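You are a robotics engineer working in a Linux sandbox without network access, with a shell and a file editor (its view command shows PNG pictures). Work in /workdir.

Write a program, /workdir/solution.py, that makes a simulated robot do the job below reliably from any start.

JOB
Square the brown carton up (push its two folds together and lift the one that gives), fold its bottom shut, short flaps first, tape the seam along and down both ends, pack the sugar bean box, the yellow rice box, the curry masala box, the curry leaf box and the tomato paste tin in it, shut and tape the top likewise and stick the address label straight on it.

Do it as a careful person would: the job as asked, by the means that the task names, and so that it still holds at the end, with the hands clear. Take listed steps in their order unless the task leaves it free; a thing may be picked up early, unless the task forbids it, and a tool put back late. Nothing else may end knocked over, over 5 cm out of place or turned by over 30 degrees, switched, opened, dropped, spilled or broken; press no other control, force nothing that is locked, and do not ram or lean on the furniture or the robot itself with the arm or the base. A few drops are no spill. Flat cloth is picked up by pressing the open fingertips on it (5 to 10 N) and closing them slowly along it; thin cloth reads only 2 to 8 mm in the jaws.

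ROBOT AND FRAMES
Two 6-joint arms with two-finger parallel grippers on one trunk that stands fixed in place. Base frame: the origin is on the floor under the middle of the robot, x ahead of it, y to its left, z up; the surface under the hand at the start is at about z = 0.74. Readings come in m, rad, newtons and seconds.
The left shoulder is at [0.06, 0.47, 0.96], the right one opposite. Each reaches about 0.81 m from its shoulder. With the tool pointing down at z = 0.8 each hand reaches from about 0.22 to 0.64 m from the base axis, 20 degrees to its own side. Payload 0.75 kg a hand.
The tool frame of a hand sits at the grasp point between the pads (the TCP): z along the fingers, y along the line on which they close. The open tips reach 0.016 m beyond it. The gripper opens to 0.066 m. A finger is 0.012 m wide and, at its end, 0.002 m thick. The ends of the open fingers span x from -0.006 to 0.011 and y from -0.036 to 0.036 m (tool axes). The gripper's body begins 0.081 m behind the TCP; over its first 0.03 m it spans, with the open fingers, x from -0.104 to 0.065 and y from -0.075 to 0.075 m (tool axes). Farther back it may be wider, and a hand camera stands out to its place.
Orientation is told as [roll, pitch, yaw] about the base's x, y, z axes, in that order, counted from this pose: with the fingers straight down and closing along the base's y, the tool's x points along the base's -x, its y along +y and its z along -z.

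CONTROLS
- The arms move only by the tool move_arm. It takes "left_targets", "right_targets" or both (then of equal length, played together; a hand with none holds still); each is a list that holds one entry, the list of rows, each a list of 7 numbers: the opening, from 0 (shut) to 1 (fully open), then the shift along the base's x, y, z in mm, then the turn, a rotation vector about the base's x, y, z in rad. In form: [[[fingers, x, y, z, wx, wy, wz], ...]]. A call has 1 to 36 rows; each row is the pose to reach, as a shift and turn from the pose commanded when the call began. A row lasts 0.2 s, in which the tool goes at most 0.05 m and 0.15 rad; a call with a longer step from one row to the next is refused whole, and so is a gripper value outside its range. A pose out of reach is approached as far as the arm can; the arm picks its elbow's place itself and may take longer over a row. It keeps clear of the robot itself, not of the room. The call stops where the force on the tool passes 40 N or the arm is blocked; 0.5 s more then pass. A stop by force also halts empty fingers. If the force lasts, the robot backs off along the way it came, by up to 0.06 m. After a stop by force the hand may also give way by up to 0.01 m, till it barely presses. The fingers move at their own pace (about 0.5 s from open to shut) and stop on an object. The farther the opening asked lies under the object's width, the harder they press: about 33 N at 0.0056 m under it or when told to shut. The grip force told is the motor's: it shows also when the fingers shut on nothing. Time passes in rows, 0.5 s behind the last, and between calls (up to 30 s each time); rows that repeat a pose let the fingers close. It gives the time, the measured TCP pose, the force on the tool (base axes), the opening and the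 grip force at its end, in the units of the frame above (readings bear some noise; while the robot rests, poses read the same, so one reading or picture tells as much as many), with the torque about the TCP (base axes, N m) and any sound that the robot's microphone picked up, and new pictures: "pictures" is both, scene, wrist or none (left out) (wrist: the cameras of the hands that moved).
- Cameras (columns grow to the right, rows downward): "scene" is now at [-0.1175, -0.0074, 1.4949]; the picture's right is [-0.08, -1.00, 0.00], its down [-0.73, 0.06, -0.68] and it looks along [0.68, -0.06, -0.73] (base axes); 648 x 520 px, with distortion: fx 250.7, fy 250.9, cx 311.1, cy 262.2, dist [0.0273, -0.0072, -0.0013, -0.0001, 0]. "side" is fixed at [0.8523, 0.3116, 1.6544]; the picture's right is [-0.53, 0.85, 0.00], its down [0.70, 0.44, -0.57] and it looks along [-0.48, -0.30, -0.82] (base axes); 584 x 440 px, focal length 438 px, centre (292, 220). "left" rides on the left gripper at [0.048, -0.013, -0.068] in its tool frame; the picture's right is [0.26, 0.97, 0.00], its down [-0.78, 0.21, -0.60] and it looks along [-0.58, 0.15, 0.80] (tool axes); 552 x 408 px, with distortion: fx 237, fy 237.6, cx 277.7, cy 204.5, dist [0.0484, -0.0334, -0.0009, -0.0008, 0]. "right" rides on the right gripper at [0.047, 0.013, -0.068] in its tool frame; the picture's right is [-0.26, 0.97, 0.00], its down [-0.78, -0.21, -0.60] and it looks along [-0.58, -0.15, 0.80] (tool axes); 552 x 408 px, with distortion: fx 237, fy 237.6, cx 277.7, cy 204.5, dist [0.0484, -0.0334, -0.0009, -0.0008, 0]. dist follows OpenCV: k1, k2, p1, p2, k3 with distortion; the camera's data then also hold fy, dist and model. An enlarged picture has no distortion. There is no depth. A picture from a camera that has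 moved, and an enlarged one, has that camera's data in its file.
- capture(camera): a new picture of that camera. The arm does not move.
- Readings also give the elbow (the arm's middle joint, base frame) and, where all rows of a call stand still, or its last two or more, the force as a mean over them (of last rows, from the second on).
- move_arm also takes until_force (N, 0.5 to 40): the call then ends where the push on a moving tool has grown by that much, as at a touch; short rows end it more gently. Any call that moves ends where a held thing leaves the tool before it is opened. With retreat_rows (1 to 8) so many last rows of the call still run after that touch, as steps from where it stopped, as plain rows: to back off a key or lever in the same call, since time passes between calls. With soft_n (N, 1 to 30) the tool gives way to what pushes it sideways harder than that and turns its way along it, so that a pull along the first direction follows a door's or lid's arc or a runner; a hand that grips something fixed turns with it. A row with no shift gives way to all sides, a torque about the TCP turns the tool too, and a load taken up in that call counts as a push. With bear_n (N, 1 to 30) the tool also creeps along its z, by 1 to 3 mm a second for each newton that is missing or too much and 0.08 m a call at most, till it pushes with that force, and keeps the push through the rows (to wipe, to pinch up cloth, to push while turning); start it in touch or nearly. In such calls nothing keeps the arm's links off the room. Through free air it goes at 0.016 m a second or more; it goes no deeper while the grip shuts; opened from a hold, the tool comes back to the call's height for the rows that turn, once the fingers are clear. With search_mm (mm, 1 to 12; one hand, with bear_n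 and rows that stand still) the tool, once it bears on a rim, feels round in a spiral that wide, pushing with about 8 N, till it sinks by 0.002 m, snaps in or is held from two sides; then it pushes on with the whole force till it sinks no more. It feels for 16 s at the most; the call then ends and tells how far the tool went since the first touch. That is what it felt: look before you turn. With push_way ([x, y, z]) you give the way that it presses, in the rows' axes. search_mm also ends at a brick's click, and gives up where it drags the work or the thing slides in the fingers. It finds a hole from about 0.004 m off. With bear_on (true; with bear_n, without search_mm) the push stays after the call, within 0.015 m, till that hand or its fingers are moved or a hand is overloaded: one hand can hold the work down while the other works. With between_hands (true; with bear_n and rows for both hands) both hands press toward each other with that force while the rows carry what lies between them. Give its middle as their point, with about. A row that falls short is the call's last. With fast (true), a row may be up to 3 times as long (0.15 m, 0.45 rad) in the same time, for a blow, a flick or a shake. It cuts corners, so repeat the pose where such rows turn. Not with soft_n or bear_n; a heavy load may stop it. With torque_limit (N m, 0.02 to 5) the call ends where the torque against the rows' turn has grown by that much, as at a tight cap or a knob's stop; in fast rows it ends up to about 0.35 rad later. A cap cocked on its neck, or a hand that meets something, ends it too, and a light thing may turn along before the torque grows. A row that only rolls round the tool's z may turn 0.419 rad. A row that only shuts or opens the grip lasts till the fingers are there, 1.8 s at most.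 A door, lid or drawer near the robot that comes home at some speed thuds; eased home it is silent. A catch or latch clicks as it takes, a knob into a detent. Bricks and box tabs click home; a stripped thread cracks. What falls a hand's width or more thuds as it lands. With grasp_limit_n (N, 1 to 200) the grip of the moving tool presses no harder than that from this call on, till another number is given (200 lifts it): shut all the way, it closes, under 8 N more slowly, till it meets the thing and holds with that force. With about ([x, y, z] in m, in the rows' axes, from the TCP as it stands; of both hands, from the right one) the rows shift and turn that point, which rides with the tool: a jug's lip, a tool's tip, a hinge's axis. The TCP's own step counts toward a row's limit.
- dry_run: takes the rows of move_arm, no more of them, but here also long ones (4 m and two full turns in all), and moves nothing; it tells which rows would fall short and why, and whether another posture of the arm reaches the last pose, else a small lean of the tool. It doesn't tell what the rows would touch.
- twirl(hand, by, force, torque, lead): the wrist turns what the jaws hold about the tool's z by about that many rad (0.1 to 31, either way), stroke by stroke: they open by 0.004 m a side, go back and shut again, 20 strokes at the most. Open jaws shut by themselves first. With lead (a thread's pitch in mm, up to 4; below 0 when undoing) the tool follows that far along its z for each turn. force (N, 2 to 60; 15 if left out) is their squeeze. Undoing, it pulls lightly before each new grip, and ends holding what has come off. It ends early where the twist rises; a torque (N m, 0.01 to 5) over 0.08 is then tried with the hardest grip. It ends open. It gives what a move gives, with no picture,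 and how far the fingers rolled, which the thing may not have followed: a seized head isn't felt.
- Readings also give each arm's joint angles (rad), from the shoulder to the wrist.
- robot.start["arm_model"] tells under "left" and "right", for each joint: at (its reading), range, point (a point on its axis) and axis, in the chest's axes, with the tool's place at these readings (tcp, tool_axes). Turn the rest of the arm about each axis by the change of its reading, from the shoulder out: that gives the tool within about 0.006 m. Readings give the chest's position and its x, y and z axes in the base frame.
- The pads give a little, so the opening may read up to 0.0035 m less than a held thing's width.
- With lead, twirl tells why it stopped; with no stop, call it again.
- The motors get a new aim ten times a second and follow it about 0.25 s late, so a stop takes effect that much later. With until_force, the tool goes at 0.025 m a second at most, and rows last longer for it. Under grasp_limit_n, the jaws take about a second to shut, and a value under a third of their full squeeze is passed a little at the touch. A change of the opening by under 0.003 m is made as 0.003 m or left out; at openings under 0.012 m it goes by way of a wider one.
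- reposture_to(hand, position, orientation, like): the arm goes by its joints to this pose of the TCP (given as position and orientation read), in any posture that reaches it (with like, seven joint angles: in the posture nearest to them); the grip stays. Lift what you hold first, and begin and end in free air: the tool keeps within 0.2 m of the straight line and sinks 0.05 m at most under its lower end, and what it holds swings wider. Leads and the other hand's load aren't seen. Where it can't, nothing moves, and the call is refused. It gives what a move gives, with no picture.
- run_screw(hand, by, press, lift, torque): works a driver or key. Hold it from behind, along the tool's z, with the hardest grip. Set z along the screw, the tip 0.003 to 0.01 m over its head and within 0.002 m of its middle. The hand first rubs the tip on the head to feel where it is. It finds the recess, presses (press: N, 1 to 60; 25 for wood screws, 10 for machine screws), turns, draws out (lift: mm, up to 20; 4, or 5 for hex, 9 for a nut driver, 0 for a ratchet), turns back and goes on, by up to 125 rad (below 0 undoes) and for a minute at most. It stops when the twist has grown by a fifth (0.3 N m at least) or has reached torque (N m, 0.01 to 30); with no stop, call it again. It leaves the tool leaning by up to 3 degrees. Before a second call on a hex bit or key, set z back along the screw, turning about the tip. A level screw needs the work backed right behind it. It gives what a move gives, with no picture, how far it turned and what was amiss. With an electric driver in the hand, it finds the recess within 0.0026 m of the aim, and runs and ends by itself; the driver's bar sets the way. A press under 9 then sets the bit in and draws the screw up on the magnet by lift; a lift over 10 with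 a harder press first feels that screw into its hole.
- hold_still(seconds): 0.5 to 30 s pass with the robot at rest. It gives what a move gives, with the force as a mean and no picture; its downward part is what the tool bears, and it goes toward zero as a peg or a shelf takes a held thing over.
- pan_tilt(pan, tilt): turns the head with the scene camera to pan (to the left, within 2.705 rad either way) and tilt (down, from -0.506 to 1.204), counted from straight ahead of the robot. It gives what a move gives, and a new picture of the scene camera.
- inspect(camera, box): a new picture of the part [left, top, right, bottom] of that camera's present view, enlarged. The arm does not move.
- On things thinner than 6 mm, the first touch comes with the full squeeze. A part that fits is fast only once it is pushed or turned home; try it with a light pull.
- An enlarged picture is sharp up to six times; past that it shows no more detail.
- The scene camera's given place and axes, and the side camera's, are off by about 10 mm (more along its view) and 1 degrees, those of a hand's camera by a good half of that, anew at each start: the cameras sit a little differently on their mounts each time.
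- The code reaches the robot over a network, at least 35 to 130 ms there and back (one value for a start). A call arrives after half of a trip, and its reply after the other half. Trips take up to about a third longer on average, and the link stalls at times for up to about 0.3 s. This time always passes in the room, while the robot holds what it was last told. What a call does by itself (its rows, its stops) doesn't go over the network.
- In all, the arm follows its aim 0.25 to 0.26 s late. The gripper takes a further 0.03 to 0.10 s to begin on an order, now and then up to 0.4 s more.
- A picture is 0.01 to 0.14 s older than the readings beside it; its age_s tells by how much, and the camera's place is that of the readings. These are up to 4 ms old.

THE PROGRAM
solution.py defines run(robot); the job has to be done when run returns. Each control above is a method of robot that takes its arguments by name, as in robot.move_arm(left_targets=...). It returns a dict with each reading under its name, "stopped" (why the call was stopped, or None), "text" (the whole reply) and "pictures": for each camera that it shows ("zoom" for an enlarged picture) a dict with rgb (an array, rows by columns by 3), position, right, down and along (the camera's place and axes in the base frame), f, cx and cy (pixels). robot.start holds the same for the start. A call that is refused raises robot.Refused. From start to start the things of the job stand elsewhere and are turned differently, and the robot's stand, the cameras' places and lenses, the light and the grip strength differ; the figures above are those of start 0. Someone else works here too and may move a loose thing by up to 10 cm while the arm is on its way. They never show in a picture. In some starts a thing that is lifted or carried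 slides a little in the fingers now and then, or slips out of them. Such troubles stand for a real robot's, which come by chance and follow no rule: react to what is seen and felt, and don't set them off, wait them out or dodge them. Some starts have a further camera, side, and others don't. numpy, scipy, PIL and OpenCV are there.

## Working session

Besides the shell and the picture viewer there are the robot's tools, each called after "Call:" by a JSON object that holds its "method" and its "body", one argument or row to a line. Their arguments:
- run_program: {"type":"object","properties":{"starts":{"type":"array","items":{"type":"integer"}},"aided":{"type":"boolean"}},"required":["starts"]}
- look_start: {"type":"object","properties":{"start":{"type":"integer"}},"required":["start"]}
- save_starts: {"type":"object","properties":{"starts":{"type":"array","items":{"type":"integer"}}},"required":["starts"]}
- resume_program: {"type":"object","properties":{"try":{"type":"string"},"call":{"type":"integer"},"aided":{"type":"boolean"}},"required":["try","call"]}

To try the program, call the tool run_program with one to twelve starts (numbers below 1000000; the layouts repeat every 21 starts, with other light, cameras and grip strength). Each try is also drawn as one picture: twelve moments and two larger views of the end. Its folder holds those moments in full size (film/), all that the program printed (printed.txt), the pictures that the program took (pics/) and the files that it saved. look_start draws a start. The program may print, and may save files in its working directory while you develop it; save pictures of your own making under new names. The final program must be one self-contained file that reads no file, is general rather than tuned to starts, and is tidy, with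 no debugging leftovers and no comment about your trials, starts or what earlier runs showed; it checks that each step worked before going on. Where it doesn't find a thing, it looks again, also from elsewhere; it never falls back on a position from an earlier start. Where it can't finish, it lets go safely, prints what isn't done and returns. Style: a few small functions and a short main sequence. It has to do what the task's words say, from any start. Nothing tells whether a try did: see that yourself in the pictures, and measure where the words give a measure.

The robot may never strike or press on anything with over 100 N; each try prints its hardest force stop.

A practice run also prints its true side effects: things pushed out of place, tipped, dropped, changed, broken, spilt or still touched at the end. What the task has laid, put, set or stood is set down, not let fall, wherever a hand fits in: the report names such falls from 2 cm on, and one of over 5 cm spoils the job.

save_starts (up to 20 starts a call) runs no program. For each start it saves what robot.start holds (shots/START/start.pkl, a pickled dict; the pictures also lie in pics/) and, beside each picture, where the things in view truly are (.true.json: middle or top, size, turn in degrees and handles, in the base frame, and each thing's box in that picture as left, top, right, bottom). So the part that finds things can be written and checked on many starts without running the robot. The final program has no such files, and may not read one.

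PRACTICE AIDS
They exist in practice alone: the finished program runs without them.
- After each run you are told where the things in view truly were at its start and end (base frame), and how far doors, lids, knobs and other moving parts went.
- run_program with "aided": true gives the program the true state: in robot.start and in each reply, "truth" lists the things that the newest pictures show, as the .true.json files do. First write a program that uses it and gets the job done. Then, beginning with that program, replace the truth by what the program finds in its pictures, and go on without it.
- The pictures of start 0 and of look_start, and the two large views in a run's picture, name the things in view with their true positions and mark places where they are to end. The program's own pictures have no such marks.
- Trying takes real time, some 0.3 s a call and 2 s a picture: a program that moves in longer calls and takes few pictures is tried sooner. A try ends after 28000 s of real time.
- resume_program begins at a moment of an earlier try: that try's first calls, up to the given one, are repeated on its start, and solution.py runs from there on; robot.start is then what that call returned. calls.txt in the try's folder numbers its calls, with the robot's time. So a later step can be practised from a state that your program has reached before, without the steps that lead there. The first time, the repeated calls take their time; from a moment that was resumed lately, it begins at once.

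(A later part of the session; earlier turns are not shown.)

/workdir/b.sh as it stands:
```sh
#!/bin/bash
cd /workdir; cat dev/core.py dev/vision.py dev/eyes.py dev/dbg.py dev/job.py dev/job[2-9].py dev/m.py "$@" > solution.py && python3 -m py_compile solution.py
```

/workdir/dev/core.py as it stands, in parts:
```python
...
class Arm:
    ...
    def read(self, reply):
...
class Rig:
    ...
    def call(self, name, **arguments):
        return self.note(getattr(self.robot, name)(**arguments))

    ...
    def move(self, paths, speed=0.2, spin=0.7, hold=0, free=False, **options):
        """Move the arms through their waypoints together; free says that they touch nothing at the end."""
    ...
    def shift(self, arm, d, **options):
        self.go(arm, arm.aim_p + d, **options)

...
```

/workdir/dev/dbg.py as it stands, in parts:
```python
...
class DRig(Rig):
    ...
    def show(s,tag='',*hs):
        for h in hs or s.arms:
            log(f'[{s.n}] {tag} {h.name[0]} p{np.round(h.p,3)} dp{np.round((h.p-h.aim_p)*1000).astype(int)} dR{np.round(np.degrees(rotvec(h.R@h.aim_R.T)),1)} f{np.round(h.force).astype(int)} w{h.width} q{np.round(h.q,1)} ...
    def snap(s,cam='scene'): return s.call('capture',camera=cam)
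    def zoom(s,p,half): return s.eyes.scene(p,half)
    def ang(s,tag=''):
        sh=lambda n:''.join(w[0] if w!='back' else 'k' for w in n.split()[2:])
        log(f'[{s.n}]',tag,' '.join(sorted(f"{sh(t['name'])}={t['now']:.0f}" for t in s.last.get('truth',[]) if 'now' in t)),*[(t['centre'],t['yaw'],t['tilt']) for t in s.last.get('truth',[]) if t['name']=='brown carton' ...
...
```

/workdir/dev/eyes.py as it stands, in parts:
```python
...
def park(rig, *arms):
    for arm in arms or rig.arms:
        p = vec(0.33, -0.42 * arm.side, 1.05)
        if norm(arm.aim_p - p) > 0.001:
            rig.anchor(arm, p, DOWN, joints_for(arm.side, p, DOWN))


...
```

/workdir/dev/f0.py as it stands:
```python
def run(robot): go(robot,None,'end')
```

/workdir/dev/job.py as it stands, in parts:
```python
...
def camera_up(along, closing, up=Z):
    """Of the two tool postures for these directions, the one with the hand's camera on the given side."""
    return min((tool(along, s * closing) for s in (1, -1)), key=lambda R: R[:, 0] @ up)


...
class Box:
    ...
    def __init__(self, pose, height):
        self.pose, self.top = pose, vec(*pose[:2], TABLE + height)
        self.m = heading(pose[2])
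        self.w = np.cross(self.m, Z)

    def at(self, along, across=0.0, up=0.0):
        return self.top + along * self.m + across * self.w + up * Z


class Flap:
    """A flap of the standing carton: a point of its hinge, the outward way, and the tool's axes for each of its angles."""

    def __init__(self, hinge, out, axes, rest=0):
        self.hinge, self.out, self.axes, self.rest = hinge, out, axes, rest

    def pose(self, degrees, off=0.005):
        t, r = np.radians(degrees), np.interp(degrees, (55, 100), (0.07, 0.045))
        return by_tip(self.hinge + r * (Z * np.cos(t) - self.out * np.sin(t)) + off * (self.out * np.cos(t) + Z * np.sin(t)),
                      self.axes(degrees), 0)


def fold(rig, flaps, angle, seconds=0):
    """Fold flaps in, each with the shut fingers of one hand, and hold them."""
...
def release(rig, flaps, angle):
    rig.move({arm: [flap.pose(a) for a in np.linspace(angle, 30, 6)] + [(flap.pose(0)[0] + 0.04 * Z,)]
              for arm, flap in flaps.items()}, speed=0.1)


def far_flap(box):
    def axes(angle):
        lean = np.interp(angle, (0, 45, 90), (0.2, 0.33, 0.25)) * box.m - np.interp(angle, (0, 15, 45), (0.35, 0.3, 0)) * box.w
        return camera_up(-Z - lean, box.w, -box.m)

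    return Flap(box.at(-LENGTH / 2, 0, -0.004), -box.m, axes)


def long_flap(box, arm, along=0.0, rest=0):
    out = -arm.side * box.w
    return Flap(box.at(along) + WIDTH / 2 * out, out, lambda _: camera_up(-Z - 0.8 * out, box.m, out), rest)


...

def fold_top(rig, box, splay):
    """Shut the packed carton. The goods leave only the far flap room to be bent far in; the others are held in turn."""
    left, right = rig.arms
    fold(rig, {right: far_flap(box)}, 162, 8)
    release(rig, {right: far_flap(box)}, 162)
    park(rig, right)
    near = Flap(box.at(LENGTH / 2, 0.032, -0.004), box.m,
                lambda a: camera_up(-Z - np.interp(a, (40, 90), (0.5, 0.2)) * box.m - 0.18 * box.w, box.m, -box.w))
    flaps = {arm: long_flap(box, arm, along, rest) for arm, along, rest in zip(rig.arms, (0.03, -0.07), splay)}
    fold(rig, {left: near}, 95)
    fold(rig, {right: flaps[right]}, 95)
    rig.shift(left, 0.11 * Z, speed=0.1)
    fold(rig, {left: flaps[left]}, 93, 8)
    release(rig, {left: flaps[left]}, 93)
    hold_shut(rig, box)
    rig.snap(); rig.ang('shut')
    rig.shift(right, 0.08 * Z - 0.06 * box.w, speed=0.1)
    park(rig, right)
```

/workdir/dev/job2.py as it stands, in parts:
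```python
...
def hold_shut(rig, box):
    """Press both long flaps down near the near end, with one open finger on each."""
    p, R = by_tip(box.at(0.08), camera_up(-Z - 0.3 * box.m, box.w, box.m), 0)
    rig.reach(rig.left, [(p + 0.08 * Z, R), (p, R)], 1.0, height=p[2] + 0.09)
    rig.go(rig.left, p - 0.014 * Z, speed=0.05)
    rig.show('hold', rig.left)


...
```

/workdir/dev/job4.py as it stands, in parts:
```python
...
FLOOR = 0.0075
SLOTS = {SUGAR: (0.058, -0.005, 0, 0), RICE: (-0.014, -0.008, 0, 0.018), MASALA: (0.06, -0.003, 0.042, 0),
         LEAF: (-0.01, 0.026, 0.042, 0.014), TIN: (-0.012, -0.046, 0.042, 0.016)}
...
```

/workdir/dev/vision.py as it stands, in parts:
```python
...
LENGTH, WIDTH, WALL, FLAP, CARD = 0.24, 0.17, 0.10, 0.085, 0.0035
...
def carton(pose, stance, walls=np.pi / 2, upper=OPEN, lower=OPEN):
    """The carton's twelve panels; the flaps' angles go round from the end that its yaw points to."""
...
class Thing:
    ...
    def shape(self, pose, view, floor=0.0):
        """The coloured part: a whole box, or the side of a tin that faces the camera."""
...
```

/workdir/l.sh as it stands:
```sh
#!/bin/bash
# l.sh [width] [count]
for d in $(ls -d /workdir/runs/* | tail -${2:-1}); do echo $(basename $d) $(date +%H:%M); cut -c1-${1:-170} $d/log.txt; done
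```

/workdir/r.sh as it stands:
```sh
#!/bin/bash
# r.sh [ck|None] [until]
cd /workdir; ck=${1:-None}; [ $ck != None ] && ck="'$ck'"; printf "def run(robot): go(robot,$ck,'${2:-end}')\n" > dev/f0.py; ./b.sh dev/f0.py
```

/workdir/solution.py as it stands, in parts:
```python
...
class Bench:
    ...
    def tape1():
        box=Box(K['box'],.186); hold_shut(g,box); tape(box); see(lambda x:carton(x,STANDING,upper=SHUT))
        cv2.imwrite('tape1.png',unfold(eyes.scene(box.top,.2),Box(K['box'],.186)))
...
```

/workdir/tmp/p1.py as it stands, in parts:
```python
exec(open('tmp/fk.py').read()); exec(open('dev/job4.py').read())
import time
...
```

```bash
cd /workdir; ./l.sh 150 | grep -v '^[0-9]* (' | tail -100
```

```text
[206] shut r p[ 0.406 -0.415  0.762] dp[ 2  0 -1] dR[-0.1 -0.4  0.4] f[-5 -1  3] w0.022 q[ 0.   0.5  2.6 -0.4 -0.7 -3. ]
gun [5.  0.9 1.8] [-0.  -1.7  0. ] 0.44
gun [ 0.8 -0.1 -1.5] [-0.   0.8 -0.2] 0.66
[214]  text: ['heard: rip']
[215]  text: ['heard: rip']
[218]  text: ['heard: rip']
[219]  text: ['heard: rip, rip']
[223]  text: ['heard: rip, rip']
[224]  text: ['heard: rip, rip']
[227]  text: ['heard: rip']
[232]  text: ['heard: rip']
[233]  text: ['heard: rip']
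[239]  text: ['heard: snap']
[246] gun [[[0.436, -0.389, 0.781], 16.0, 5]]
[246] over r p[ 0.401 -0.415  0.771] dp[ 1 -1  0] dR[ 0.1 -0.3 -0.2] f[-3 -1  0] w0.022 q[-0.   0.5  2.6 -0.5 -0.9 -3. ]
[249] gun [[[0.436, -0.388, 0.772], 18.0, 4]]
[249] down r p[ 0.402 -0.415  0.761] dp[2 0 2] dR[-0.3 -0.7  0.2] f[ 4  0 -7] w0.022 q[-0.   0.5  2.6 -0.4 -0.9 -3. ]
locate [ 0.3589 -0.0495] [159.5] 0.63
[253]  fbf=90 ftf=2 kw=92 lbf=90 rbf=91 rw=88 ([0.317, -0.132, 0.876], -21.0, 90)
checkpoint 254 tape1 384
lag 0.0 0.0005 [-5.7  3.8  4.1] [-3.2 -3.3  3.3]
lag 0.006 0.0056 [-3.3 14.5  3.8] [ -6.  -16.1   6.6]
lag 0.0099 0.0101 [-2.6 24.2  4.9] [-10.7 -24.4   8.6]
[267] 0.0100 fbf=90 ftf=-0 kbf=90 ktf=0 kw=92 lbf=90 lw=88 rbf=91 ([0.347, -0.126, 0.935], -19.0, 90)
[267]  l p[0.402 0.063 0.965] dp[15 12  1] dR[-0.1 -0.3  1.8] f[ 2 16 -4] w0.0657 q[ 0.5  0.6  1.7 -1.4 -1.4  1.3]
[267]  r p[ 0.335 -0.136  0.964] dp[ 4 -5  0] dR[ 0.1 -0.  -1. ] f[ -6 -15  -5] w0.066 q[ 0.6  0.2  2.5 -0.7 -1.2  0.8]
[269] 0.0088 fbf=90 ftf=-0 kbf=90 ktf=0 kw=92 lbf=90 lw=88 rbf=91 ([0.369, -0.124, 0.929], -13.0, 89)
[269]  l p[0.427 0.063 0.964] dp[13 10  1] dR[-0.1 -0.2  1.6] f[-4 15  0] w0.0657 q[ 0.5  0.7  1.6 -1.4 -1.4  1.9]
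[269]  r p[ 0.374 -0.139  0.961] dp[ 4 -6 -2] dR[ 0.1  0.2 -1.1] f[ -8 -14   2] w0.0657 q[ 0.5  0.3  2.3 -0.9 -1.2  1.4]
[271] 0.0086 fbf=90 ftf=-0 kbf=90 ktf=0 kw=92 lbf=90 lw=88 rbf=90 ([0.394, -0.123, 0.869], 80.0, 90)
[271]  l p[0.453 0.066 0.895] dp[12 10  1] dR[ 0.1 -0.4  1.5] f[-3 13  4] w0.0657 q[ 0.5  0.8  1.5 -1.3 -1.4  2.3]
[271]  r p[ 0.415 -0.14   0.894] dp[ 7 -7  1] dR[ 0.4  0.  -1.1] f[ -8 -14   7] w0.066 q[ 0.4  0.6  2.1 -1.  -1.4  1.9]
locate [ 0.4104 -0.0379] [169.6] 0.51
[275]  fbf=90 ftf=-0 ktf=0 lbf=90 ltf=0 lw=88 ([0.389, -0.122, 0.863], 79.0, 88)
[287] pinch l p[0.314 0.067 0.869] dp[ 1 -1 -3] dR[0.2 0.1 0.2] f[-1  7  6] w0.0028 q[ 1.4  0.6  2.  -1.8  1.2  2.6]
[287] pinch r p[ 0.283 -0.099  0.878] dp[0 3 7] dR[ 1.5 -0.3 -0.2] f[ 0 -3 -1] w0.0025 q[ 1.5  0.7  1.9 -1.4  1.5  2.5]
[289]  fbf=90 ftf=-26 kbf=90 ktf=-24 kw=92 ltf=0 lw=88 rtf=0 ([0.35, -0.118, 0.793], 157.0, 90)
[289] stood l p[0.433 0.07  0.901] dp[-5 -2  0] dR[-0.3  0.2 -0.6] f[-2  0  4] w0.0031 q[0.6 0.8 0.9 0.5 1.5 0.2]
[289] stood r p[ 0.359 -0.146  0.903] dp[1 0 1] dR[-0.   0.2 -1.1] f[1 1 5] w0.0025 q[0.6 0.2 1.9 0.6 0.8 0.5]
[291]  fbf=90 ftf=-63 kbf=90 ktf=-62 kw=92 ltf=0 lw=88 rtf=0 ([0.352, -0.118, 0.792], 158.0, 90)
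[291] splay l p[0.444 0.099 0.873] dp[-3  1  0] dR[ 0.2  0.3 -0.2] f[0 0 3] w0.0028 q[ 0.4  0.9  1.2  1.1  1.5 -0.4]
[291] splay r p[ 0.35  -0.174  0.874] dp[ 1 -2  1] dR[-0.1  0.6 -0.6] f[ 2 -1  6] w0.0025 q[ 0.4  0.3  2.3  1.8  1.  -1. ]
locate [ 0.3871 -0.0305] [157.3 -32.3 -33.8] 0.83
[298]  ftf=-33 ktf=-35 ltf=0 rtf=0 ([0.354, -0.116, 0.792], 157.0, 90)
checkpoint 298 flip 459
sugar bean box [0.4005 0.3027 0.3719] left 0.01
  seen [0.3984 0.3028 0.366 ] 0.9431818181818182
[303] sugar bean box [[[0.396, 0.299, 0.761], 20.0, 0]]
[305] down l p[0.394 0.303 0.774] dp[-2  1 -2] dR[ 0.2  0.1 -0.2] f[ 2 -1  2] w0.0657 q[ 0.4  0.5  1.9  0.2  0.9 -2.5]
drop 0.0081
[310] set l p[ 0.332 -0.013  0.785] dp[-1  1 -1] dR[ 0.1  0.1 -0.1] f[ 1 -1  4] w0.0552 q[ 1.   1.1  0.8  0.3  1.4 -1. ]
locate [ 0.3868 -0.0303] [157.3 -32.3 -33.9] 0.82
[314]  ftf=-33 ktf=-35 ltf=0 rtf=0 ([0.354, -0.116, 0.792], 157.0, 90)
yellow rice box [0.2859 0.3361 0.9173] left 0.01
  seen [0.2833 0.3365 0.9341] 0.9393939393939394
[319] yellow rice box [[[0.282, 0.334, 0.761], -127.0, 0]]
[323] down l p[0.279 0.336 0.774] dp[-3  1 -2] dR[-0.   0.2  0.2] f[ 2 -1  4] w0.0651 q[ 0.4  0.2  2.4  0.3  0.5 -2.1]
drop 0.009
[330] set l p[ 0.381 -0.036  0.787] dp[ 4 -2  7] dR[-0.6 -0.5  0. ] f[-3  9  8] w0.0552 q[ 1.   1.   0.8  0.2  1.2 -1.1]
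locate [ 0.3772 -0.0266] [157.4 -32.4 -34. ] 0.88
[334]  ftf=-33 ktf=-35 ltf=0 rtf=0 ([0.345, -0.112, 0.792], 157.0, 90)
curry masala box [0.5005 0.4021 0.302 ] left 0.01
  seen [0.4972 0.4014 0.2808] 0.5925925925925926
[339] curry masala box [[[0.496, 0.397, 0.755], 15.0, 0]]
[342] down l p[0.495 0.401 0.769] dp[ 0  0 -2] dR[-0.2  0.3  0. ] f[3 1 1] w0.0651 q[ 0.1  0.7  1.5  0.1  1.1 -2.8]
drop 0.01
[349] set l p[ 0.321 -0.011  0.821] dp[-2  1 -2] dR[ 0.4  0.4 -0.1] f[ 3 -3  7] w0.049 q[ 1.   1.   0.7  0.3  1.6 -1. ]
locate [ 0.3772 -0.0264] [157.4 -32.4 -33.8] 0.83
[353]  ftf=-33 ktf=-35 ltf=0 rtf=0 ([0.345, -0.112, 0.792], 157.0, 90)
curry leaf box [ 0.4547  0.2031 -0.0345] left 0.01
  seen [ 0.4549  0.2012 -0.0638] 0.8681318681318682
[358] curry leaf box [[[0.45, 0.199, 0.754], -3.0, 0]]
[360] down l p[0.459 0.201 0.77 ] dp[2 0 0] dR[-0.  -0.3 -0.1] f[-5  4  2] w0.0657 q[ 0.6  0.6  1.7 -0.1  0.7  0.7]
drop 0.01
[365] set l p[0.385 0.005 0.818] dp[ 0  0 -2] dR[ 0.1 -0.1  0.1] f[ 1 -2  1] w0.0446 q[ 1.   1.   0.8 -0.2  1.4  2.2]
locate [ 0.3772 -0.0264] [157.4 -32.3 -34. ] 0.85
[369]  ftf=-33 ktf=-35 ltf=0 rtf=0 ([0.344, -0.112, 0.792], 157.0, 90)
tomato paste tin [ 0.2581 -0.3925  0.    ] right 0.01
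  seen [ 0.2615 -0.3969  0.    ] 0.6161616161616161
[374] tomato paste tin [[[0.252, -0.398, 0.759], -117.0, 0]]
[378] down r p[ 0.256 -0.397  0.772] dp[-3  0 -2] dR[ 0.1  0.5 -0.3] f[2 0 2] w0.066 q[ 0.3  0.2  2.5  0.1  0.6 -2.9]
drop 0.01
[386] set r p[ 0.353 -0.074  0.823] dp[-1 -1  0] dR[-0.2  0.2  0.2] f[1 2 1] w0.053 q[ 1.   0.9  1.  -0.1  1.5  2.9]
locate [ 0.3772 -0.0266] [157.4 -32.3 -34. ] 0.84
[390]  ftf=-33 ktf=-35 ltf=0 rtf=0 ([0.344, -0.112, 0.792], 157.0, 90)
('sugar bean b', array([ 0.072, -0.004,  0.021]), 71.0, 0) ('yellow rice ', array([-0.002, -0.008,  0.018]), -113.0, 0) ('curry masala', array([ 0.074
checkpoint 390 packing 645
[395] held fbf=90 ftf=-33 kbf=90 ktf=-35 kw=92 lbf=90 ltf=33 lw=88 ([0.3, -0.084, 0.792], 156.0, 90)
[395]  r p[ 0.465 -0.049  0.843] dp[-3 15 30] dR[ 2.1 -1.7  2.2] f[-14  -8  19] w0.0 q[ 0.9  0.9  1.  -0.2  1.2  1.3]
[403] held fbf=90 kbf=90 ktf=-35 kw=92 ltf=16 rbf=90 rtf=0 rw=88 ([0.284, -0.082, 0.792], 154.0, 90)
[403]  l p[0.322 0.035 0.853] dp[ 0  0 -2] dR[0.3 0.1 0.1] f[0 0 2] w0.0 q[ 1.   0.5  1.6  0.   0.8 -0.9]
[407] held kbf=90 ktf=-35 kw=92 ltf=20 lw=88 rbf=90 rtf=0 rw=88 ([0.284, -0.082, 0.792], 154.0, 90)
[407]  r p[ 0.426 -0.099  0.859] dp[ 3 -2  2] dR[ 0.1 -0.4 -0.4] f[3 1 4] w0.0 q[0.7 0.4 1.8 0.9 0.4 1.9]
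[412] held fbf=90 ftf=-36 kbf=90 ktf=-0 kw=92 lbf=90 ltf=20 lw=88 ([0.283, -0.085, 0.792], 153.0, 90)
[412]  l p[0.416 0.069 0.853] dp[49 41 -5] dR[ 1.9 -1.9  5.2] f[15 24  4] w0.0 q[0.6 0.6 1.5 0.8 0.9 1.5]
[414]  STOP stopped in row 7 (left hand): the arm was blocked (hand on something outside); the commanded pose is now the measured one
FAILED top Failed('stopped in row 7 (left hand): the arm was blocked (hand on something outside); the commanded pose is now the measured one') top:156
[414]  l p[0.406 0.073 0.858] dp[0 0 0] dR[0. 0. 0.] f[ 3 -1  0] w0.0 q[0.6 0.6 1.4 0.7 1.  1.6]
[414]  r p[ 0.429 -0.105  0.856] dp[ 5 -8  0] dR[-0.3 -0.9  0. ] f[ 0 -2  3] w0.0 q[0.7 0.4 1.9 0.9 0.4 1.8]
[415]  fbf=90 ftf=-37 kbf=90 ktf=-9 kw=92 lbf=90 ltf=19 lw=88 ([0.284, -0.089, 0.792], 155.0, 90)
```

```bash
cd /workdir; grep -A2 held runs/062_start0/log.txt | head -9 | cut -c1-130; grep '^[0-9]* (' runs/062_start0/log.txt | cut -c1-90; grep -e checkp -e calib -e RETRY runs/062_start0/log.txt; grep "^('sugar" runs/062_start0/log.txt; python3 mont.py last './tape1.png' 1 700
```

```text
[180] held fbf=-0 kw=92 lbf=146 ltf=-0 lw=88 rbf=150 rtf=0 rw=88 ([0.317, -0.127, 0.876], -21.0, 90)
[180]  l p[ 0.267 -0.013  0.905] dp[8 0 8] dR[-0.7 -1.   0.2] f[ 8 -9  3] w0.0 q[ 1.2  0.6  1.2 -0.1  1.2 -2.3]
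[180]  r p[ 0.442 -0.076  0.9  ] dp[-5  6  3] dR[0.2 0.2 0.3] f[-10  -5   2] w0.0 q[ 0.9  0.7  1.1 -0.2  1.3  1.3]
--
[191] held fbf=83 ftf=1 kbf=80 kw=92 lbf=90 lw=88 rbf=92 rw=88 ([0.317, -0.128, 0.876], -22.0, 90)
[191]  l p[ 0.374 -0.007  0.952] dp[-1 -4 10] dR[-1.5 -0.1  0.1] f[ 2 -4  8] w0.0 q[0.8 0.6 1.2 0.7 1.1 1.7]
[191]  r p[ 0.344 -0.086  0.95 ] dp[2 3 9] dR[ 1.  -0.8 -0. ] f[2 3 8] w0.0 q[0.8 0.1 2.  0.5 0.5 2.4]
--
[395] held fbf=90 ftf=-33 kbf=90 ktf=-35 kw=92 lbf=90 ltf=33 lw=88 ([0.3, -0.084, 0.792], 156.0, 90)
213 (-0.016, -0.048, 3) [ 0. -0. -1.] [-8. 10. -0.]
214 (0.012, -0.048, 3) [-17.  -4.   1.] [-11.   8.  -0.]
215 (0.012, -0.012, 3) [-16.  -4.  -1.] [  1.  -8. -10.]
216 (0.012, -0.001, 5) [-9. -0.  5.] [-2.  1. -7.]
217 (0.014, 0.002, 8) [-3.  1.  5.] [-7.  9.  2.]
218 (0.03, -0.006, 10) [-7.  3. 13.] [-5.  7.  6.]
219 (0.08, -0.006, 10) [-3.  4. 13.] [-4.  8.  6.]
223 (0.16, -0.006, 15) [-3.  5. 13.] [-2.  8.  3.]
224 (0.23, -0.006, 25) [-5.  7. 12.] [-0. -3.  1.]
227 (0.255, -0.004, 25) [0. 4. 3.] [-2. -6. -7.]
228 (0.27, -0.004, 30) [3. 3. 1.] [-3. -7. -7.]
229 (0.272, -0.008, 45) [ 4.  1. -1.] [-3. -4. -5.]
230 (0.262, -0.02, 50) [ 1.  1. -2.] [ 1.  1. -1.]
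231 (0.246, -0.02, 50) [ 8.  2. -4.] [ 8.  8. -3.]
232 (0.231, -0.022, 50) [14.  2. -5.] [ 9.  8. -4.]
233 (0.231, -0.045, 50) [14.  2. -6.] [ 5.  0. -0.]
234 (0.231, -0.068, 50) [12.  5. -2.] [9. 1. 0.]
235 (0.231, -0.068, 44) [18.  6.  1.] [12.  7. -1.]
236 (0.234, -0.068, 38) [20.  6.  3.] [11.  6. -1.]
237 (0.238, -0.068, 32) [21.  7.  7.] [11.  8.  1.]
238 (0.29, -0.055, 35) [4. 1. 0.] [-4. -8. -8.]
239 (0.31, 0.03, 50) [ 4.  0. -1.] [-7. -9. -8.]
calibration 0.76 24 [ 0.3702 -0.1096 -1.4017]
checkpoint 56 cal 62
checkpoint 111 clear 135
checkpoint 151 square 191
checkpoint 172 stand 227
checkpoint 196 bottom 283
checkpoint 254 tape1 384
checkpoint 298 flip 459
checkpoint 390 packing 645
('sugar bean b', array([ 0.072, -0.004,  0.021]), 71.0, 0) ('yellow rice ', array([-0.002, -0.008,  0.018]), -113.0, 0) ('curry masala', array([ 0.074, -0.006,  0.057]), 67.0, 0) ('curry leaf b', array([0.007, 0.021, 0.053]), 67.0, 0) ('tomato paste', array([ 0.01 , -0.054,  0.058]), -49.0, 0)
/workdir/runs/062_start0 1
```

```bash
cd /workdir; python3 - <<'E'
import cv2,glob,numpy as np
a=cv2.imread('runs/062_start0/tape1.png'); a=cv2.rotate(a,cv2.ROTATE_90_CLOCKWISE)
fs=sorted(glob.glob('runs/062_start0/pics/*zoom.png')); import os
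b=cv2.imread('runs/062_start0/fit253.png'); c=cv2.imread('runs/062_start0/fit390.png')
k=np.hstack([b,c]); k=cv2.resize(k,(a.shape[1],int(k.shape[0]*a.shape[1]/k.shape[1])))
cv2.imwrite('tmp/m.png',np.vstack([a,k]))
E
```

```text
(no output)
```

View /workdir/tmp/m.png

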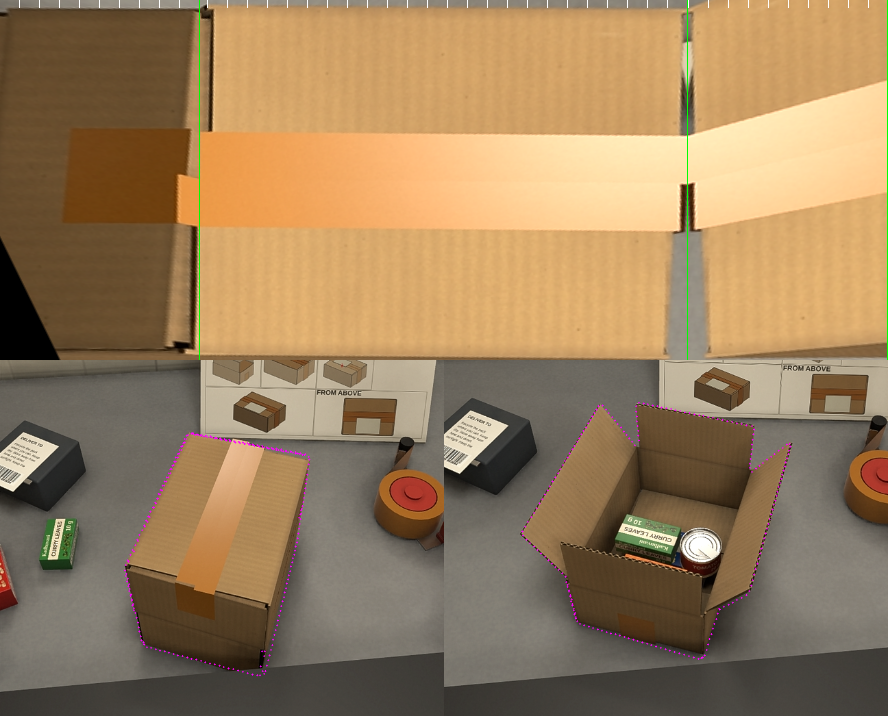

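```bash
cd /workdir; python3 - <<'E'
s=open('dev/job.py').read()
s=s.replace('''    def __init__(self, hinge, out, axes, rest=0):
        self.hinge, self.out, self.axes, self.rest = hinge, out, axes, rest
''','''    def __init__(self, hinge, out, axes, rest=0, lever=(0.07, 0.045)):
        self.hinge, self.out, self.axes, self.rest, self.lever = hinge, out, axes, rest, lever
''').replace("np.interp(degrees, (55, 100), (0.07, 0.045))","np.interp(degrees, (55, 100), self.lever)")
a=s.index('def fold_top(')
s=s[:a]+'''def fold_top(rig, box, splay):
    """Shut the packed carton. The goods leave only the far flap room to be bent far in, so one hand always holds."""
    left, right = rig.arms
    far = far_flap(box)
    near = Flap(box.at(LENGTH / 2, 0.032, -0.004), box.m, lever=(0.034, 0.03),
                axes=lambda a: camera_up(-Z - np.interp(a, (40, 90), (0.5, 0.2)) * box.m - 0.18 * box.w, box.m, -box.w))
    flaps = {arm: long_flap(box, arm, -0.02, rest) for arm, rest in zip(rig.arms, splay)}
    fold(rig, {left: near, right: far}, 95)
    rig.shift(left, -0.02 * Z, speed=0.04)
    rig.move({right: [far.pose(a) for a in np.linspace(105, 162, 6)]}, speed=0.08)
    rig.snap(); rig.ang('far'); rig.show()
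    rig.call('hold_still', seconds=8)
    release(rig, {right: far}, 162)
    fold(rig, {right: flaps[right]}, 93)
    rig.shift(right, -0.014 * Z, speed=0.04)
    rig.shift(left, 0.12 * Z, speed=0.1)
    fold(rig, {left: flaps[left]}, 96, 8)
    release(rig, {left: flaps[left]}, 96)
    hold_shut(rig, box)
    rig.snap(); rig.ang('shut')
    rig.shift(right, 0.08 * Z - 0.06 * box.w, speed=0.1)
    park(rig, right)
'''
open('dev/job.py','w').write(s)
s=open('dev/job4.py').read()
s=s.replace("RICE: (-0.014, -0.008, 0, 0.018)","RICE: (-0.012, -0.008, 0, 0.011)")
open('dev/job4.py','w').write(s)
E
./r.sh 062_start0/ck390
```

```text
(no output)
```

Call:
{"method": "resume_program", "body": {
  "try": "062_start0",
  "call": 390,
  "aided": true
}}

```text
start 0: the program ran to its end; ended at 680 s after 17 calls; force stops 1, the hardest at 43 N; side effects: pk carton front top is still touched; pk carton right top is still touched; picture: runs/063_start0/film.png
truly, at the start (base frame, m): brown carton middle [0.35, -0.03, 0.742], turned -81.0 degrees; sugar bean box middle [0.329, 0.158, 0.761], turned 20.0 degrees; brown carton inside top [0.306, -0.037, 0.828], turned -81.0 degrees; yellow rice box middle [0.282, 0.334, 0.761], turned -127.0 degrees; curry masala box middle [0.521, 0.071, 0.755], turned 15.0 degrees; curry leaf box middle [0.45, 0.199, 0.754], turned -3.0 degrees; tomato paste tin middle [0.252, -0.398, 0.759], turned -117.0 degrees; address label middle [0.581, 0.265, 0.815], turned -123.0 degrees; brown carton left wall middle [0.344, 0.005, 0.749], turned to 2.0 degrees (shut 90.0, open 0.0); brown carton front bottom flap middle [0.257, -0.045, 0.742], turned to 0.0 degrees (shut 90.0, open 0.0); brown carton left bottom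 flap middle [0.255, -0.01, 0.749], turned to 0.0 degrees (shut 90.0, open 0.0); brown carton back wall middle [0.378, -0.197, 0.752], turned to 178.0 degrees (shut 90.0, open 0.0); brown carton left top flap middle [0.433, 0.02, 0.749], turned to 0.0 degrees (shut 90.0, open 0.0); brown carton front top flap middle [0.442, -0.014, 0.742], turned to 0.0 degrees (shut 90.0, open 0.0); brown carton back bottom flap middle [0.285, -0.213, 0.752], turned to 0.0 degrees (shut 90.0, open 0.0); brown carton back top flap middle [0.47, -0.182, 0.752], turned to 0.0 degrees (shut 90.0, open 0.0)
truly, at the end (base frame, m): brown carton middle [0.367, -0.127, 0.792], turned 151.0 degrees; sugar bean box middle [0.34, -0.015, 0.768], turned 66.0 degrees; brown carton inside top [0.409, -0.051, 0.748], turned 151.0 degrees; yellow rice box middle [0.402, -0.055, 0.765], turned -119.0 degrees; curry masala box middle [0.335, -0.014, 0.804], turned 61.0 degrees; curry leaf box middle [0.408, -0.025, 0.8], turned 61.0 degrees; tomato paste tin middle [0.368, -0.089, 0.805], turned -55.0 degrees; address label middle [0.581, 0.265, 0.815], turned -123.0 degrees; brown carton right top flap middle [0.307, 0.005, 0.881], turned to 11.9 degrees (shut 90.0, open 0.0); brown carton front top flap middle [0.357, -0.146, 0.88], turned to -30.2 degrees (shut 90.0, open 0.0); brown carton right wall middle [0.299, 0.009, 0.792], turned to 87.8 degrees (shut 90.0, open 0.0); brown carton right bottom flap middle [0.337, -0.011, 0.745], turned to 89.8 degrees (shut 90.0, open 0.0); brown carton back wall middle [0.445, 0.028, 0.792], turned to 92.2 degrees (shut 90.0, open 0.0); brown carton back top flap middle [0.456, 0.05, 0.879], turned to -34.5 degrees (shut 90.0, open 0.0); brown carton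 back bottom flap middle [0.424, -0.01, 0.742], turned to 90.0 degrees (shut 90.0, open 0.0); brown carton front bottom flap middle [0.388, -0.089, 0.742], turned to 90.0 degrees (shut 90.0, open 0.0)
truly, parts that move: brown carton left wall turns from 90 (shut) to 0 (open) degrees: 2 at the start, 2 to 135 on the way, 87.8 at the end; brown carton front bottom flap turns from 90 (shut) to 0 (open) degrees: 0 at the start, -0.1 to 90.3 on the way, 90 at the end; brown carton left bottom flap turns from 90 (shut) to 0 (open) degrees: 0 at the start, -2.8 to 147.1 on the way, 89.8 at the end; brown carton back wall turns from 90 (shut) to 0 (open) degrees: 178 at the start, 45 to 178 on the way, 92.2 at the end; brown carton left top flap turns from 90 (shut) to 0 (open) degrees: 0 at the start, 0 to 21.5 on the way, 21.4 at the end; brown carton front top flap turns from 90 (shut) to 0 (open) degrees: 0 at the start, -64 to 5 on the way, -30.2 at the end; brown carton back bottom flap turns from 90 (shut) to 0 (open) degrees: 0 at the start, -0.8 to 90.3 on the way, 90 at the end; brown carton back top flap turns from 90 (shut) to 0 (open) degrees: 0 at the start, -63.2 to 3 on the way, -34.5 at the end
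```

```bash
cd /workdir; ./l.sh 150 | grep -v 'heard: rip' | tail -100
```

```text
063_start0 03:44
[398] held kbf=90 ktf=-34 kw=92 lbf=90 ltf=22 lw=88 rtf=12 rw=88 ([0.355, -0.127, 0.792], 150.0, 90)
[398]  l p[0.303 0.039 0.86 ] dp[-2 -2  3] dR[-0.2 -0.2 -0.5] f[-8  8  4] w0.0 q[ 1.   0.4  1.7  0.   0.8 -0.9]
[398]  r p[ 0.44  -0.054  0.855] dp[ 0 -1  0] dR[-0.1  0.   0.1] f[-5 -5  0] w0.0 q[ 0.9  0.8  1.  -0.2  1.3  1.4]
[401] far fbf=90 kbf=90 kw=92 lbf=90 ltf=22 lw=88 rtf=12 rw=88 ([0.36, -0.13, 0.792], 149.0, 90)
[401]  l p[0.307 0.038 0.846] dp[ 2 -3 10] dR[-1.  -0.8 -0.6] f[-2  1 15] w0.0 q[ 1.   0.5  1.7  0.   0.7 -0.9]
[401]  r p[ 0.47  -0.063  0.817] dp[3 1 3] dR[ 0.4 -0.4 -0.2] f[-4 -4  1] w0.0 q[ 0.9  0.9  1.  -0.3  1.2  1.3]
[406]  STOP stopped in row 3 (right hand): the force on the tool passed its limit at 43 N (the readings are from after the stop); the commande
FAILED top Failed('stopped in row 3 (right hand): the force on the tool passed its limit at 43 N (the readings are from after the stop); the commanded
[406]  l p[0.309 0.039 0.846] dp[ 4 -2  9] dR[-1.1 -1.   0. ] f[-1  1  2] w0.0 q[ 1.   0.5  1.7  0.   0.7 -0.9]
[406]  r p[ 0.341 -0.176  0.923] dp[0 0 0] dR[0. 0. 0.] f[2 0 4] w0.0 q[ 0.7 -0.   2.3  1.   0.4  1.8]
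[407]  fbf=90 ftf=-30 kbf=90 ktf=-34 kw=92 rbf=90 rtf=12 rw=88 ([0.367, -0.127, 0.792], 151.0, 90)
```

```bash
cd /workdir; ls runs/063_start0/pics runs/063_start0/film | tr '\n' ' '; python3 - <<'E'
import cv2,glob,numpy as np
fs=sorted(glob.glob('runs/063_start0/film/*.png'))[:9]
print(cv2.imread(fs[0]).shape)
ims=[cv2.resize(cv2.imread(f)[190:400,200:440],None,fx=2,fy=2) for f in fs]
cv2.imwrite('tmp/m.png',np.vstack([np.hstack(ims[i:i+3]) for i in (0,3,6)]))
E
```

```text
runs/063_start0/film: 00_0s.png 01_24s.png 02_67s.png 03_93s.png 04_125s.png 05_185s.png 06_230s.png 07_329s.png 08_410s.png 09_508s.png 10_663s.png 11_680s.png  runs/063_start0/pics: 437_zoom.json 437_zoom.png 445_scene.json 445_scene.png 448_scene.json 448_scene.png 454_scene.json 454_scene.png (400, 640, 3)
```

View /workdir/tmp/m.png

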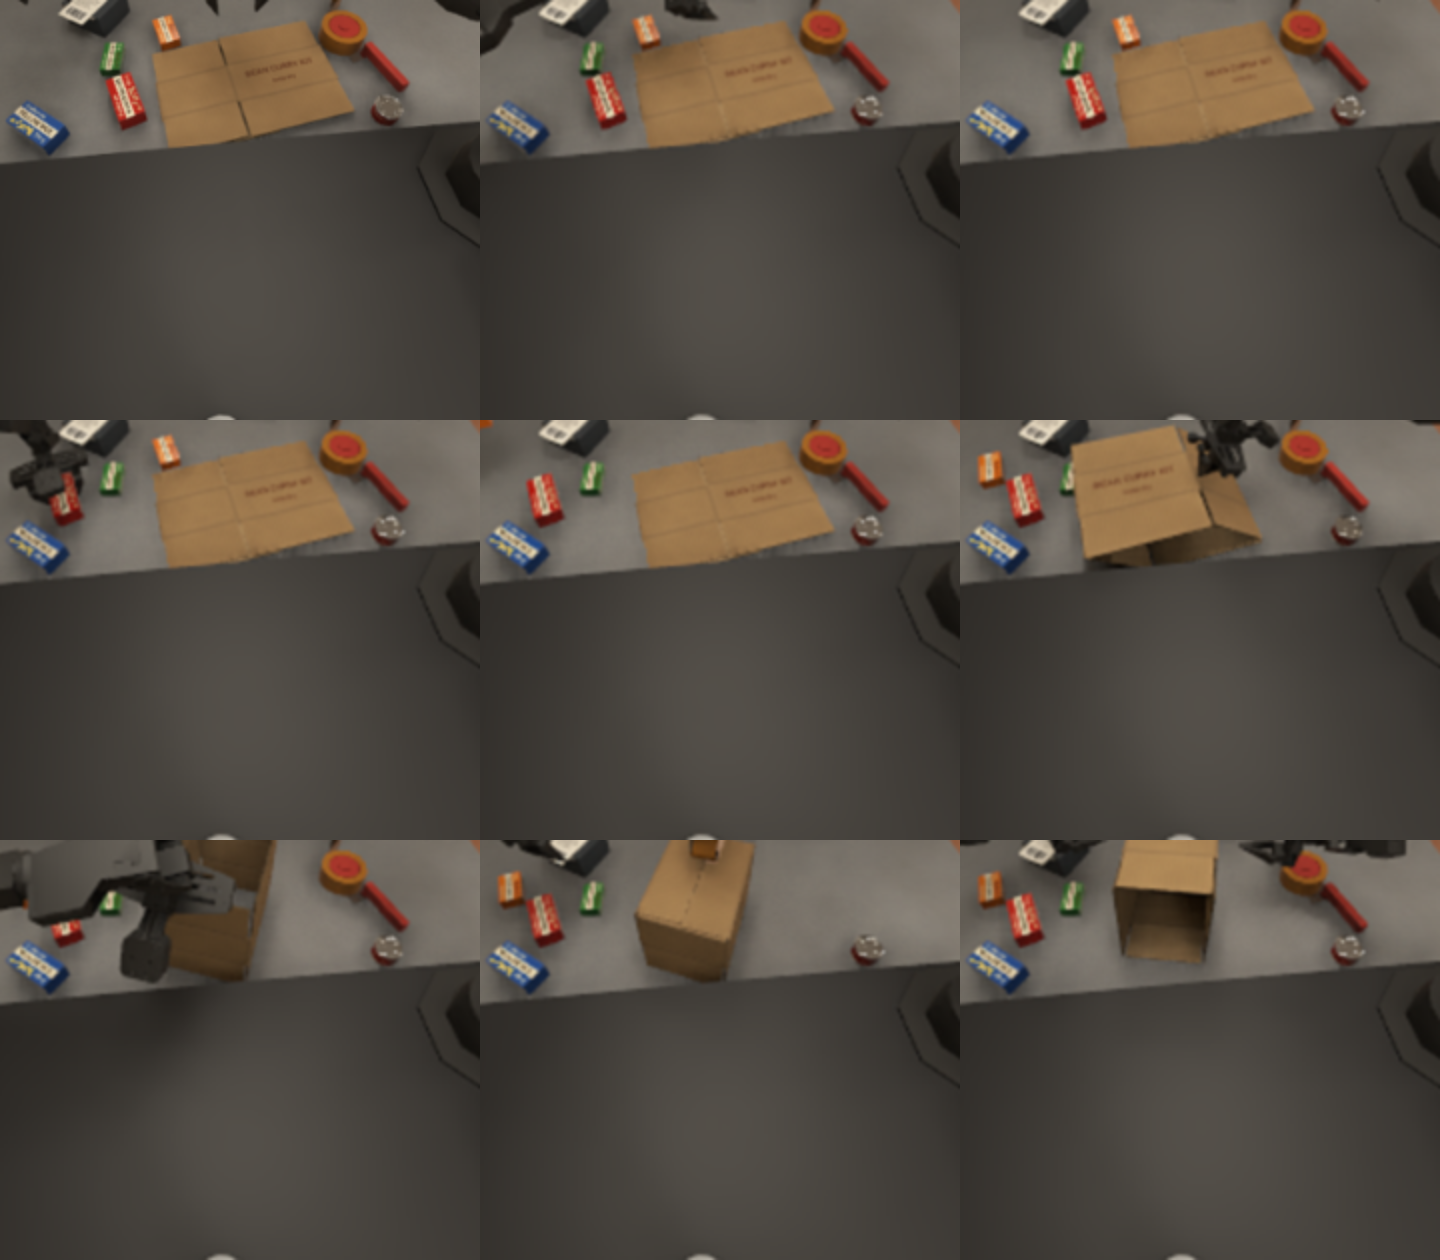

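```bash
cd /workdir; cat > crop.py <<'E'
import sys,cv2,glob,numpy as np,os
run=sorted(glob.glob('/workdir/runs/*'),key=os.path.getmtime)[-1] if sys.argv[1]=='last' else glob.glob('/workdir/runs/'+sys.argv[1]+'*')[0]
fs=[f for p in sys.argv[2].split(',') for f in sorted(glob.glob(run+'/pics/'+p+'_scene.png'))]; cols=int(sys.argv[3]); k=float(sys.argv[4]) if len(sys.argv)>4 else 2
ims=[cv2.putText(cv2.resize(np.uint8(255*(cv2.imread(f)[190:350,215:415]/255.)**.75),None,fx=k,fy=k,interpolation=cv2.INTER_CUBIC),os.path.basename(f)[:3],(3,14),0,.5,(0,255,255),1) for f in fs]
while len(ims)%cols: ims.append(ims[0]*0)
cv2.imwrite('/workdir/tmp/m.png',np.vstack([np.hstack(ims[i:i+cols]) for i in range(0,len(ims),cols)]))
E
python3 crop.py last '*' 3 2.2
```

```text
(no output)
```

View /workdir/tmp/m.png

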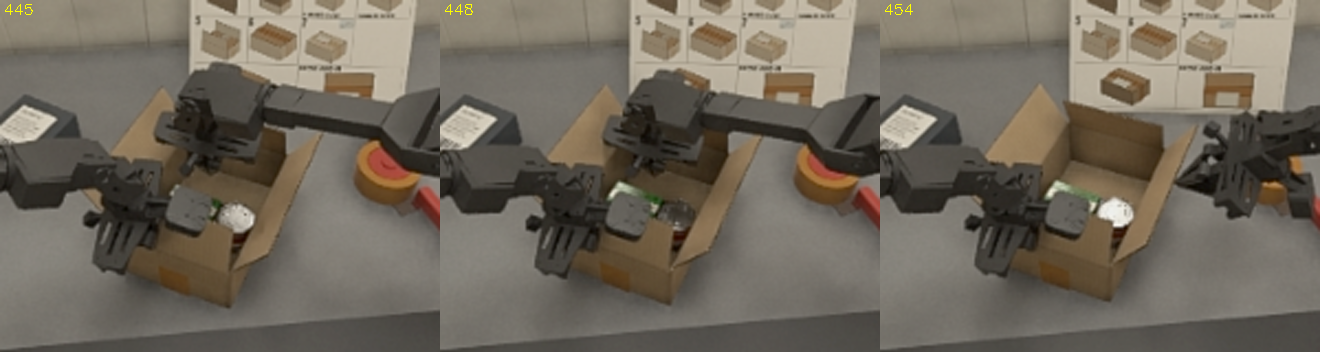

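```bash
cd /workdir; python3 - <<'E'
s=open('dev/job.py').read()
s=s.replace('''rest=0, lever=(0.07, 0.045)):
        self.hinge, self.out, self.axes, self.rest, self.lever = hinge, out, axes, rest, lever''','''rest=0):
        self.hinge, self.out, self.axes, self.rest = hinge, out, axes, rest''').replace("(55, 100), self.lever)","(55, 100), (0.07, 0.045))")
s=s.replace("def far_flap(box):","def far_flap(box, across=0.0):").replace("Flap(box.at(-LENGTH / 2, 0, -0.004)","Flap(box.at(-LENGTH / 2, across, -0.004)")
s=s.replace("far = far_flap(box)\n","far = far_flap(box, 0.015)\n").replace('''0.032, -0.004), box.m, lever=(0.034, 0.03),
                axes=lambda''','''0.028, -0.004), box.m,
                lambda''').replace("rig.shift(left, -0.02 * Z, speed=0.04)","rig.shift(left, -0.024 * Z, speed=0.04)")
s=s.replace("    rig.shift(right, -0.014 * Z, speed=0.04)\n","    rig.shift(right, -0.014 * Z, speed=0.04); rig.snap(); rig.ang('right'); rig.show()\n")
open('dev/job.py','w').write(s)
E
./r.sh 062_start0/ck390
```

```text
(no output)
```

Call:
{"method": "resume_program", "body": {
  "try": "062_start0",
  "call": 390,
  "aided": true
}}

```text
start 0: the program ran to its end; ended at 813 s after 91 calls; force stops 0; side effects: none; picture: runs/064_start0/film.png
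truly, at the start (base frame, m): brown carton middle [0.35, -0.03, 0.742], turned -81.0 degrees; sugar bean box middle [0.329, 0.158, 0.761], turned 20.0 degrees; brown carton inside top [0.306, -0.037, 0.828], turned -81.0 degrees; yellow rice box middle [0.282, 0.334, 0.761], turned -127.0 degrees; curry masala box middle [0.521, 0.071, 0.755], turned 15.0 degrees; curry leaf box middle [0.45, 0.199, 0.754], turned -3.0 degrees; tomato paste tin middle [0.252, -0.398, 0.759], turned -117.0 degrees; address label middle [0.581, 0.265, 0.815], turned -123.0 degrees; brown carton left wall middle [0.344, 0.005, 0.749], turned to 2.0 degrees (shut 90.0, open 0.0); brown carton front bottom flap middle [0.257, -0.045, 0.742], turned to 0.0 degrees (shut 90.0, open 0.0); brown carton left bottom flap middle [0.255, -0.01, 0.749], turned to 0.0 degrees (shut 90.0, open 0.0); brown carton back wall middle [0.378, -0.197, 0.752], turned to 178.0 degrees (shut 90.0, open 0.0); brown carton left top flap middle [0.433, 0.02, 0.749], turned to 0.0 degrees (shut 90.0, open 0.0); brown carton front top flap middle [0.442, -0.014, 0.742], turned to 0.0 degrees (shut 90.0, open 0.0); brown carton back bottom flap middle [0.285, -0.213, 0.752], turned to 0.0 degrees (shut 90.0, open 0.0); brown carton back top flap middle [0.47, -0.182, 0.752], turned to 0.0 degrees (shut 90.0, open 0.0)
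truly, at the end (base frame, m): brown carton middle [0.346, -0.112, 0.792], turned 157.0 degrees; sugar bean box middle [0.309, -0.003, 0.768], turned 72.0 degrees; brown carton inside top [0.38, -0.032, 0.748], turned 157.0 degrees; yellow rice box middle [0.375, -0.036, 0.764], turned -113.0 degrees; curry masala box middle [0.304, -0.002, 0.804], turned 66.0 degrees; curry leaf box middle [0.377, -0.005, 0.799], turned 67.0 degrees; tomato paste tin middle [0.346, -0.074, 0.804], turned -49.0 degrees; address label middle [0.581, 0.265, 0.815], turned -123.0 degrees; red tape gun middle [0.435, -0.389, 0.769], turned 15.0 degrees; brown carton front top flap middle [0.363, -0.072, 0.844], turned to 89.1 degrees (shut 90.0, open 0.0); label feeder middle [0.603, 0.251, 0.777], turned -123.0 degrees; brown carton left top flap middle [0.449, -0.063, 0.839], turned to 90.0 degrees (shut 90.0, open 0.0)
truly, parts that move: brown carton left wall turns from 90 (shut) to 0 (open) degrees: 2 at the start, 2 to 87.9 on the way, 87.9 at the end; brown carton front bottom flap turns from 90 (shut) to 0 (open) degrees: 0 at the start, 0 to 90.1 on the way, 90 at the end; brown carton left bottom flap turns from 90 (shut) to 0 (open) degrees: 0 at the start, 0 to 89.9 on the way, 89.7 at the end; brown carton back wall turns from 90 (shut) to 0 (open) degrees: 178 at the start, 92.1 to 178 on the way, 92.1 at the end; brown carton left top flap turns from 90 (shut) to 0 (open) degrees: 0 at the start, 0 to 147.2 on the way, 90 at the end; brown carton front top flap turns from 90 (shut) to 0 (open) degrees: 0 at the start, -32.5 to 90.3 on the way, 89.1 at the end; brown carton back bottom flap turns from 90 (shut) to 0 (open) degrees: 0 at the start, 0 to 90.1 on the way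, 90 at the end; brown carton back top flap turns from 90 (shut) to 0 (open) degrees: 0 at the start, -34.5 to 90.3 on the way, 90.3 at the end
```

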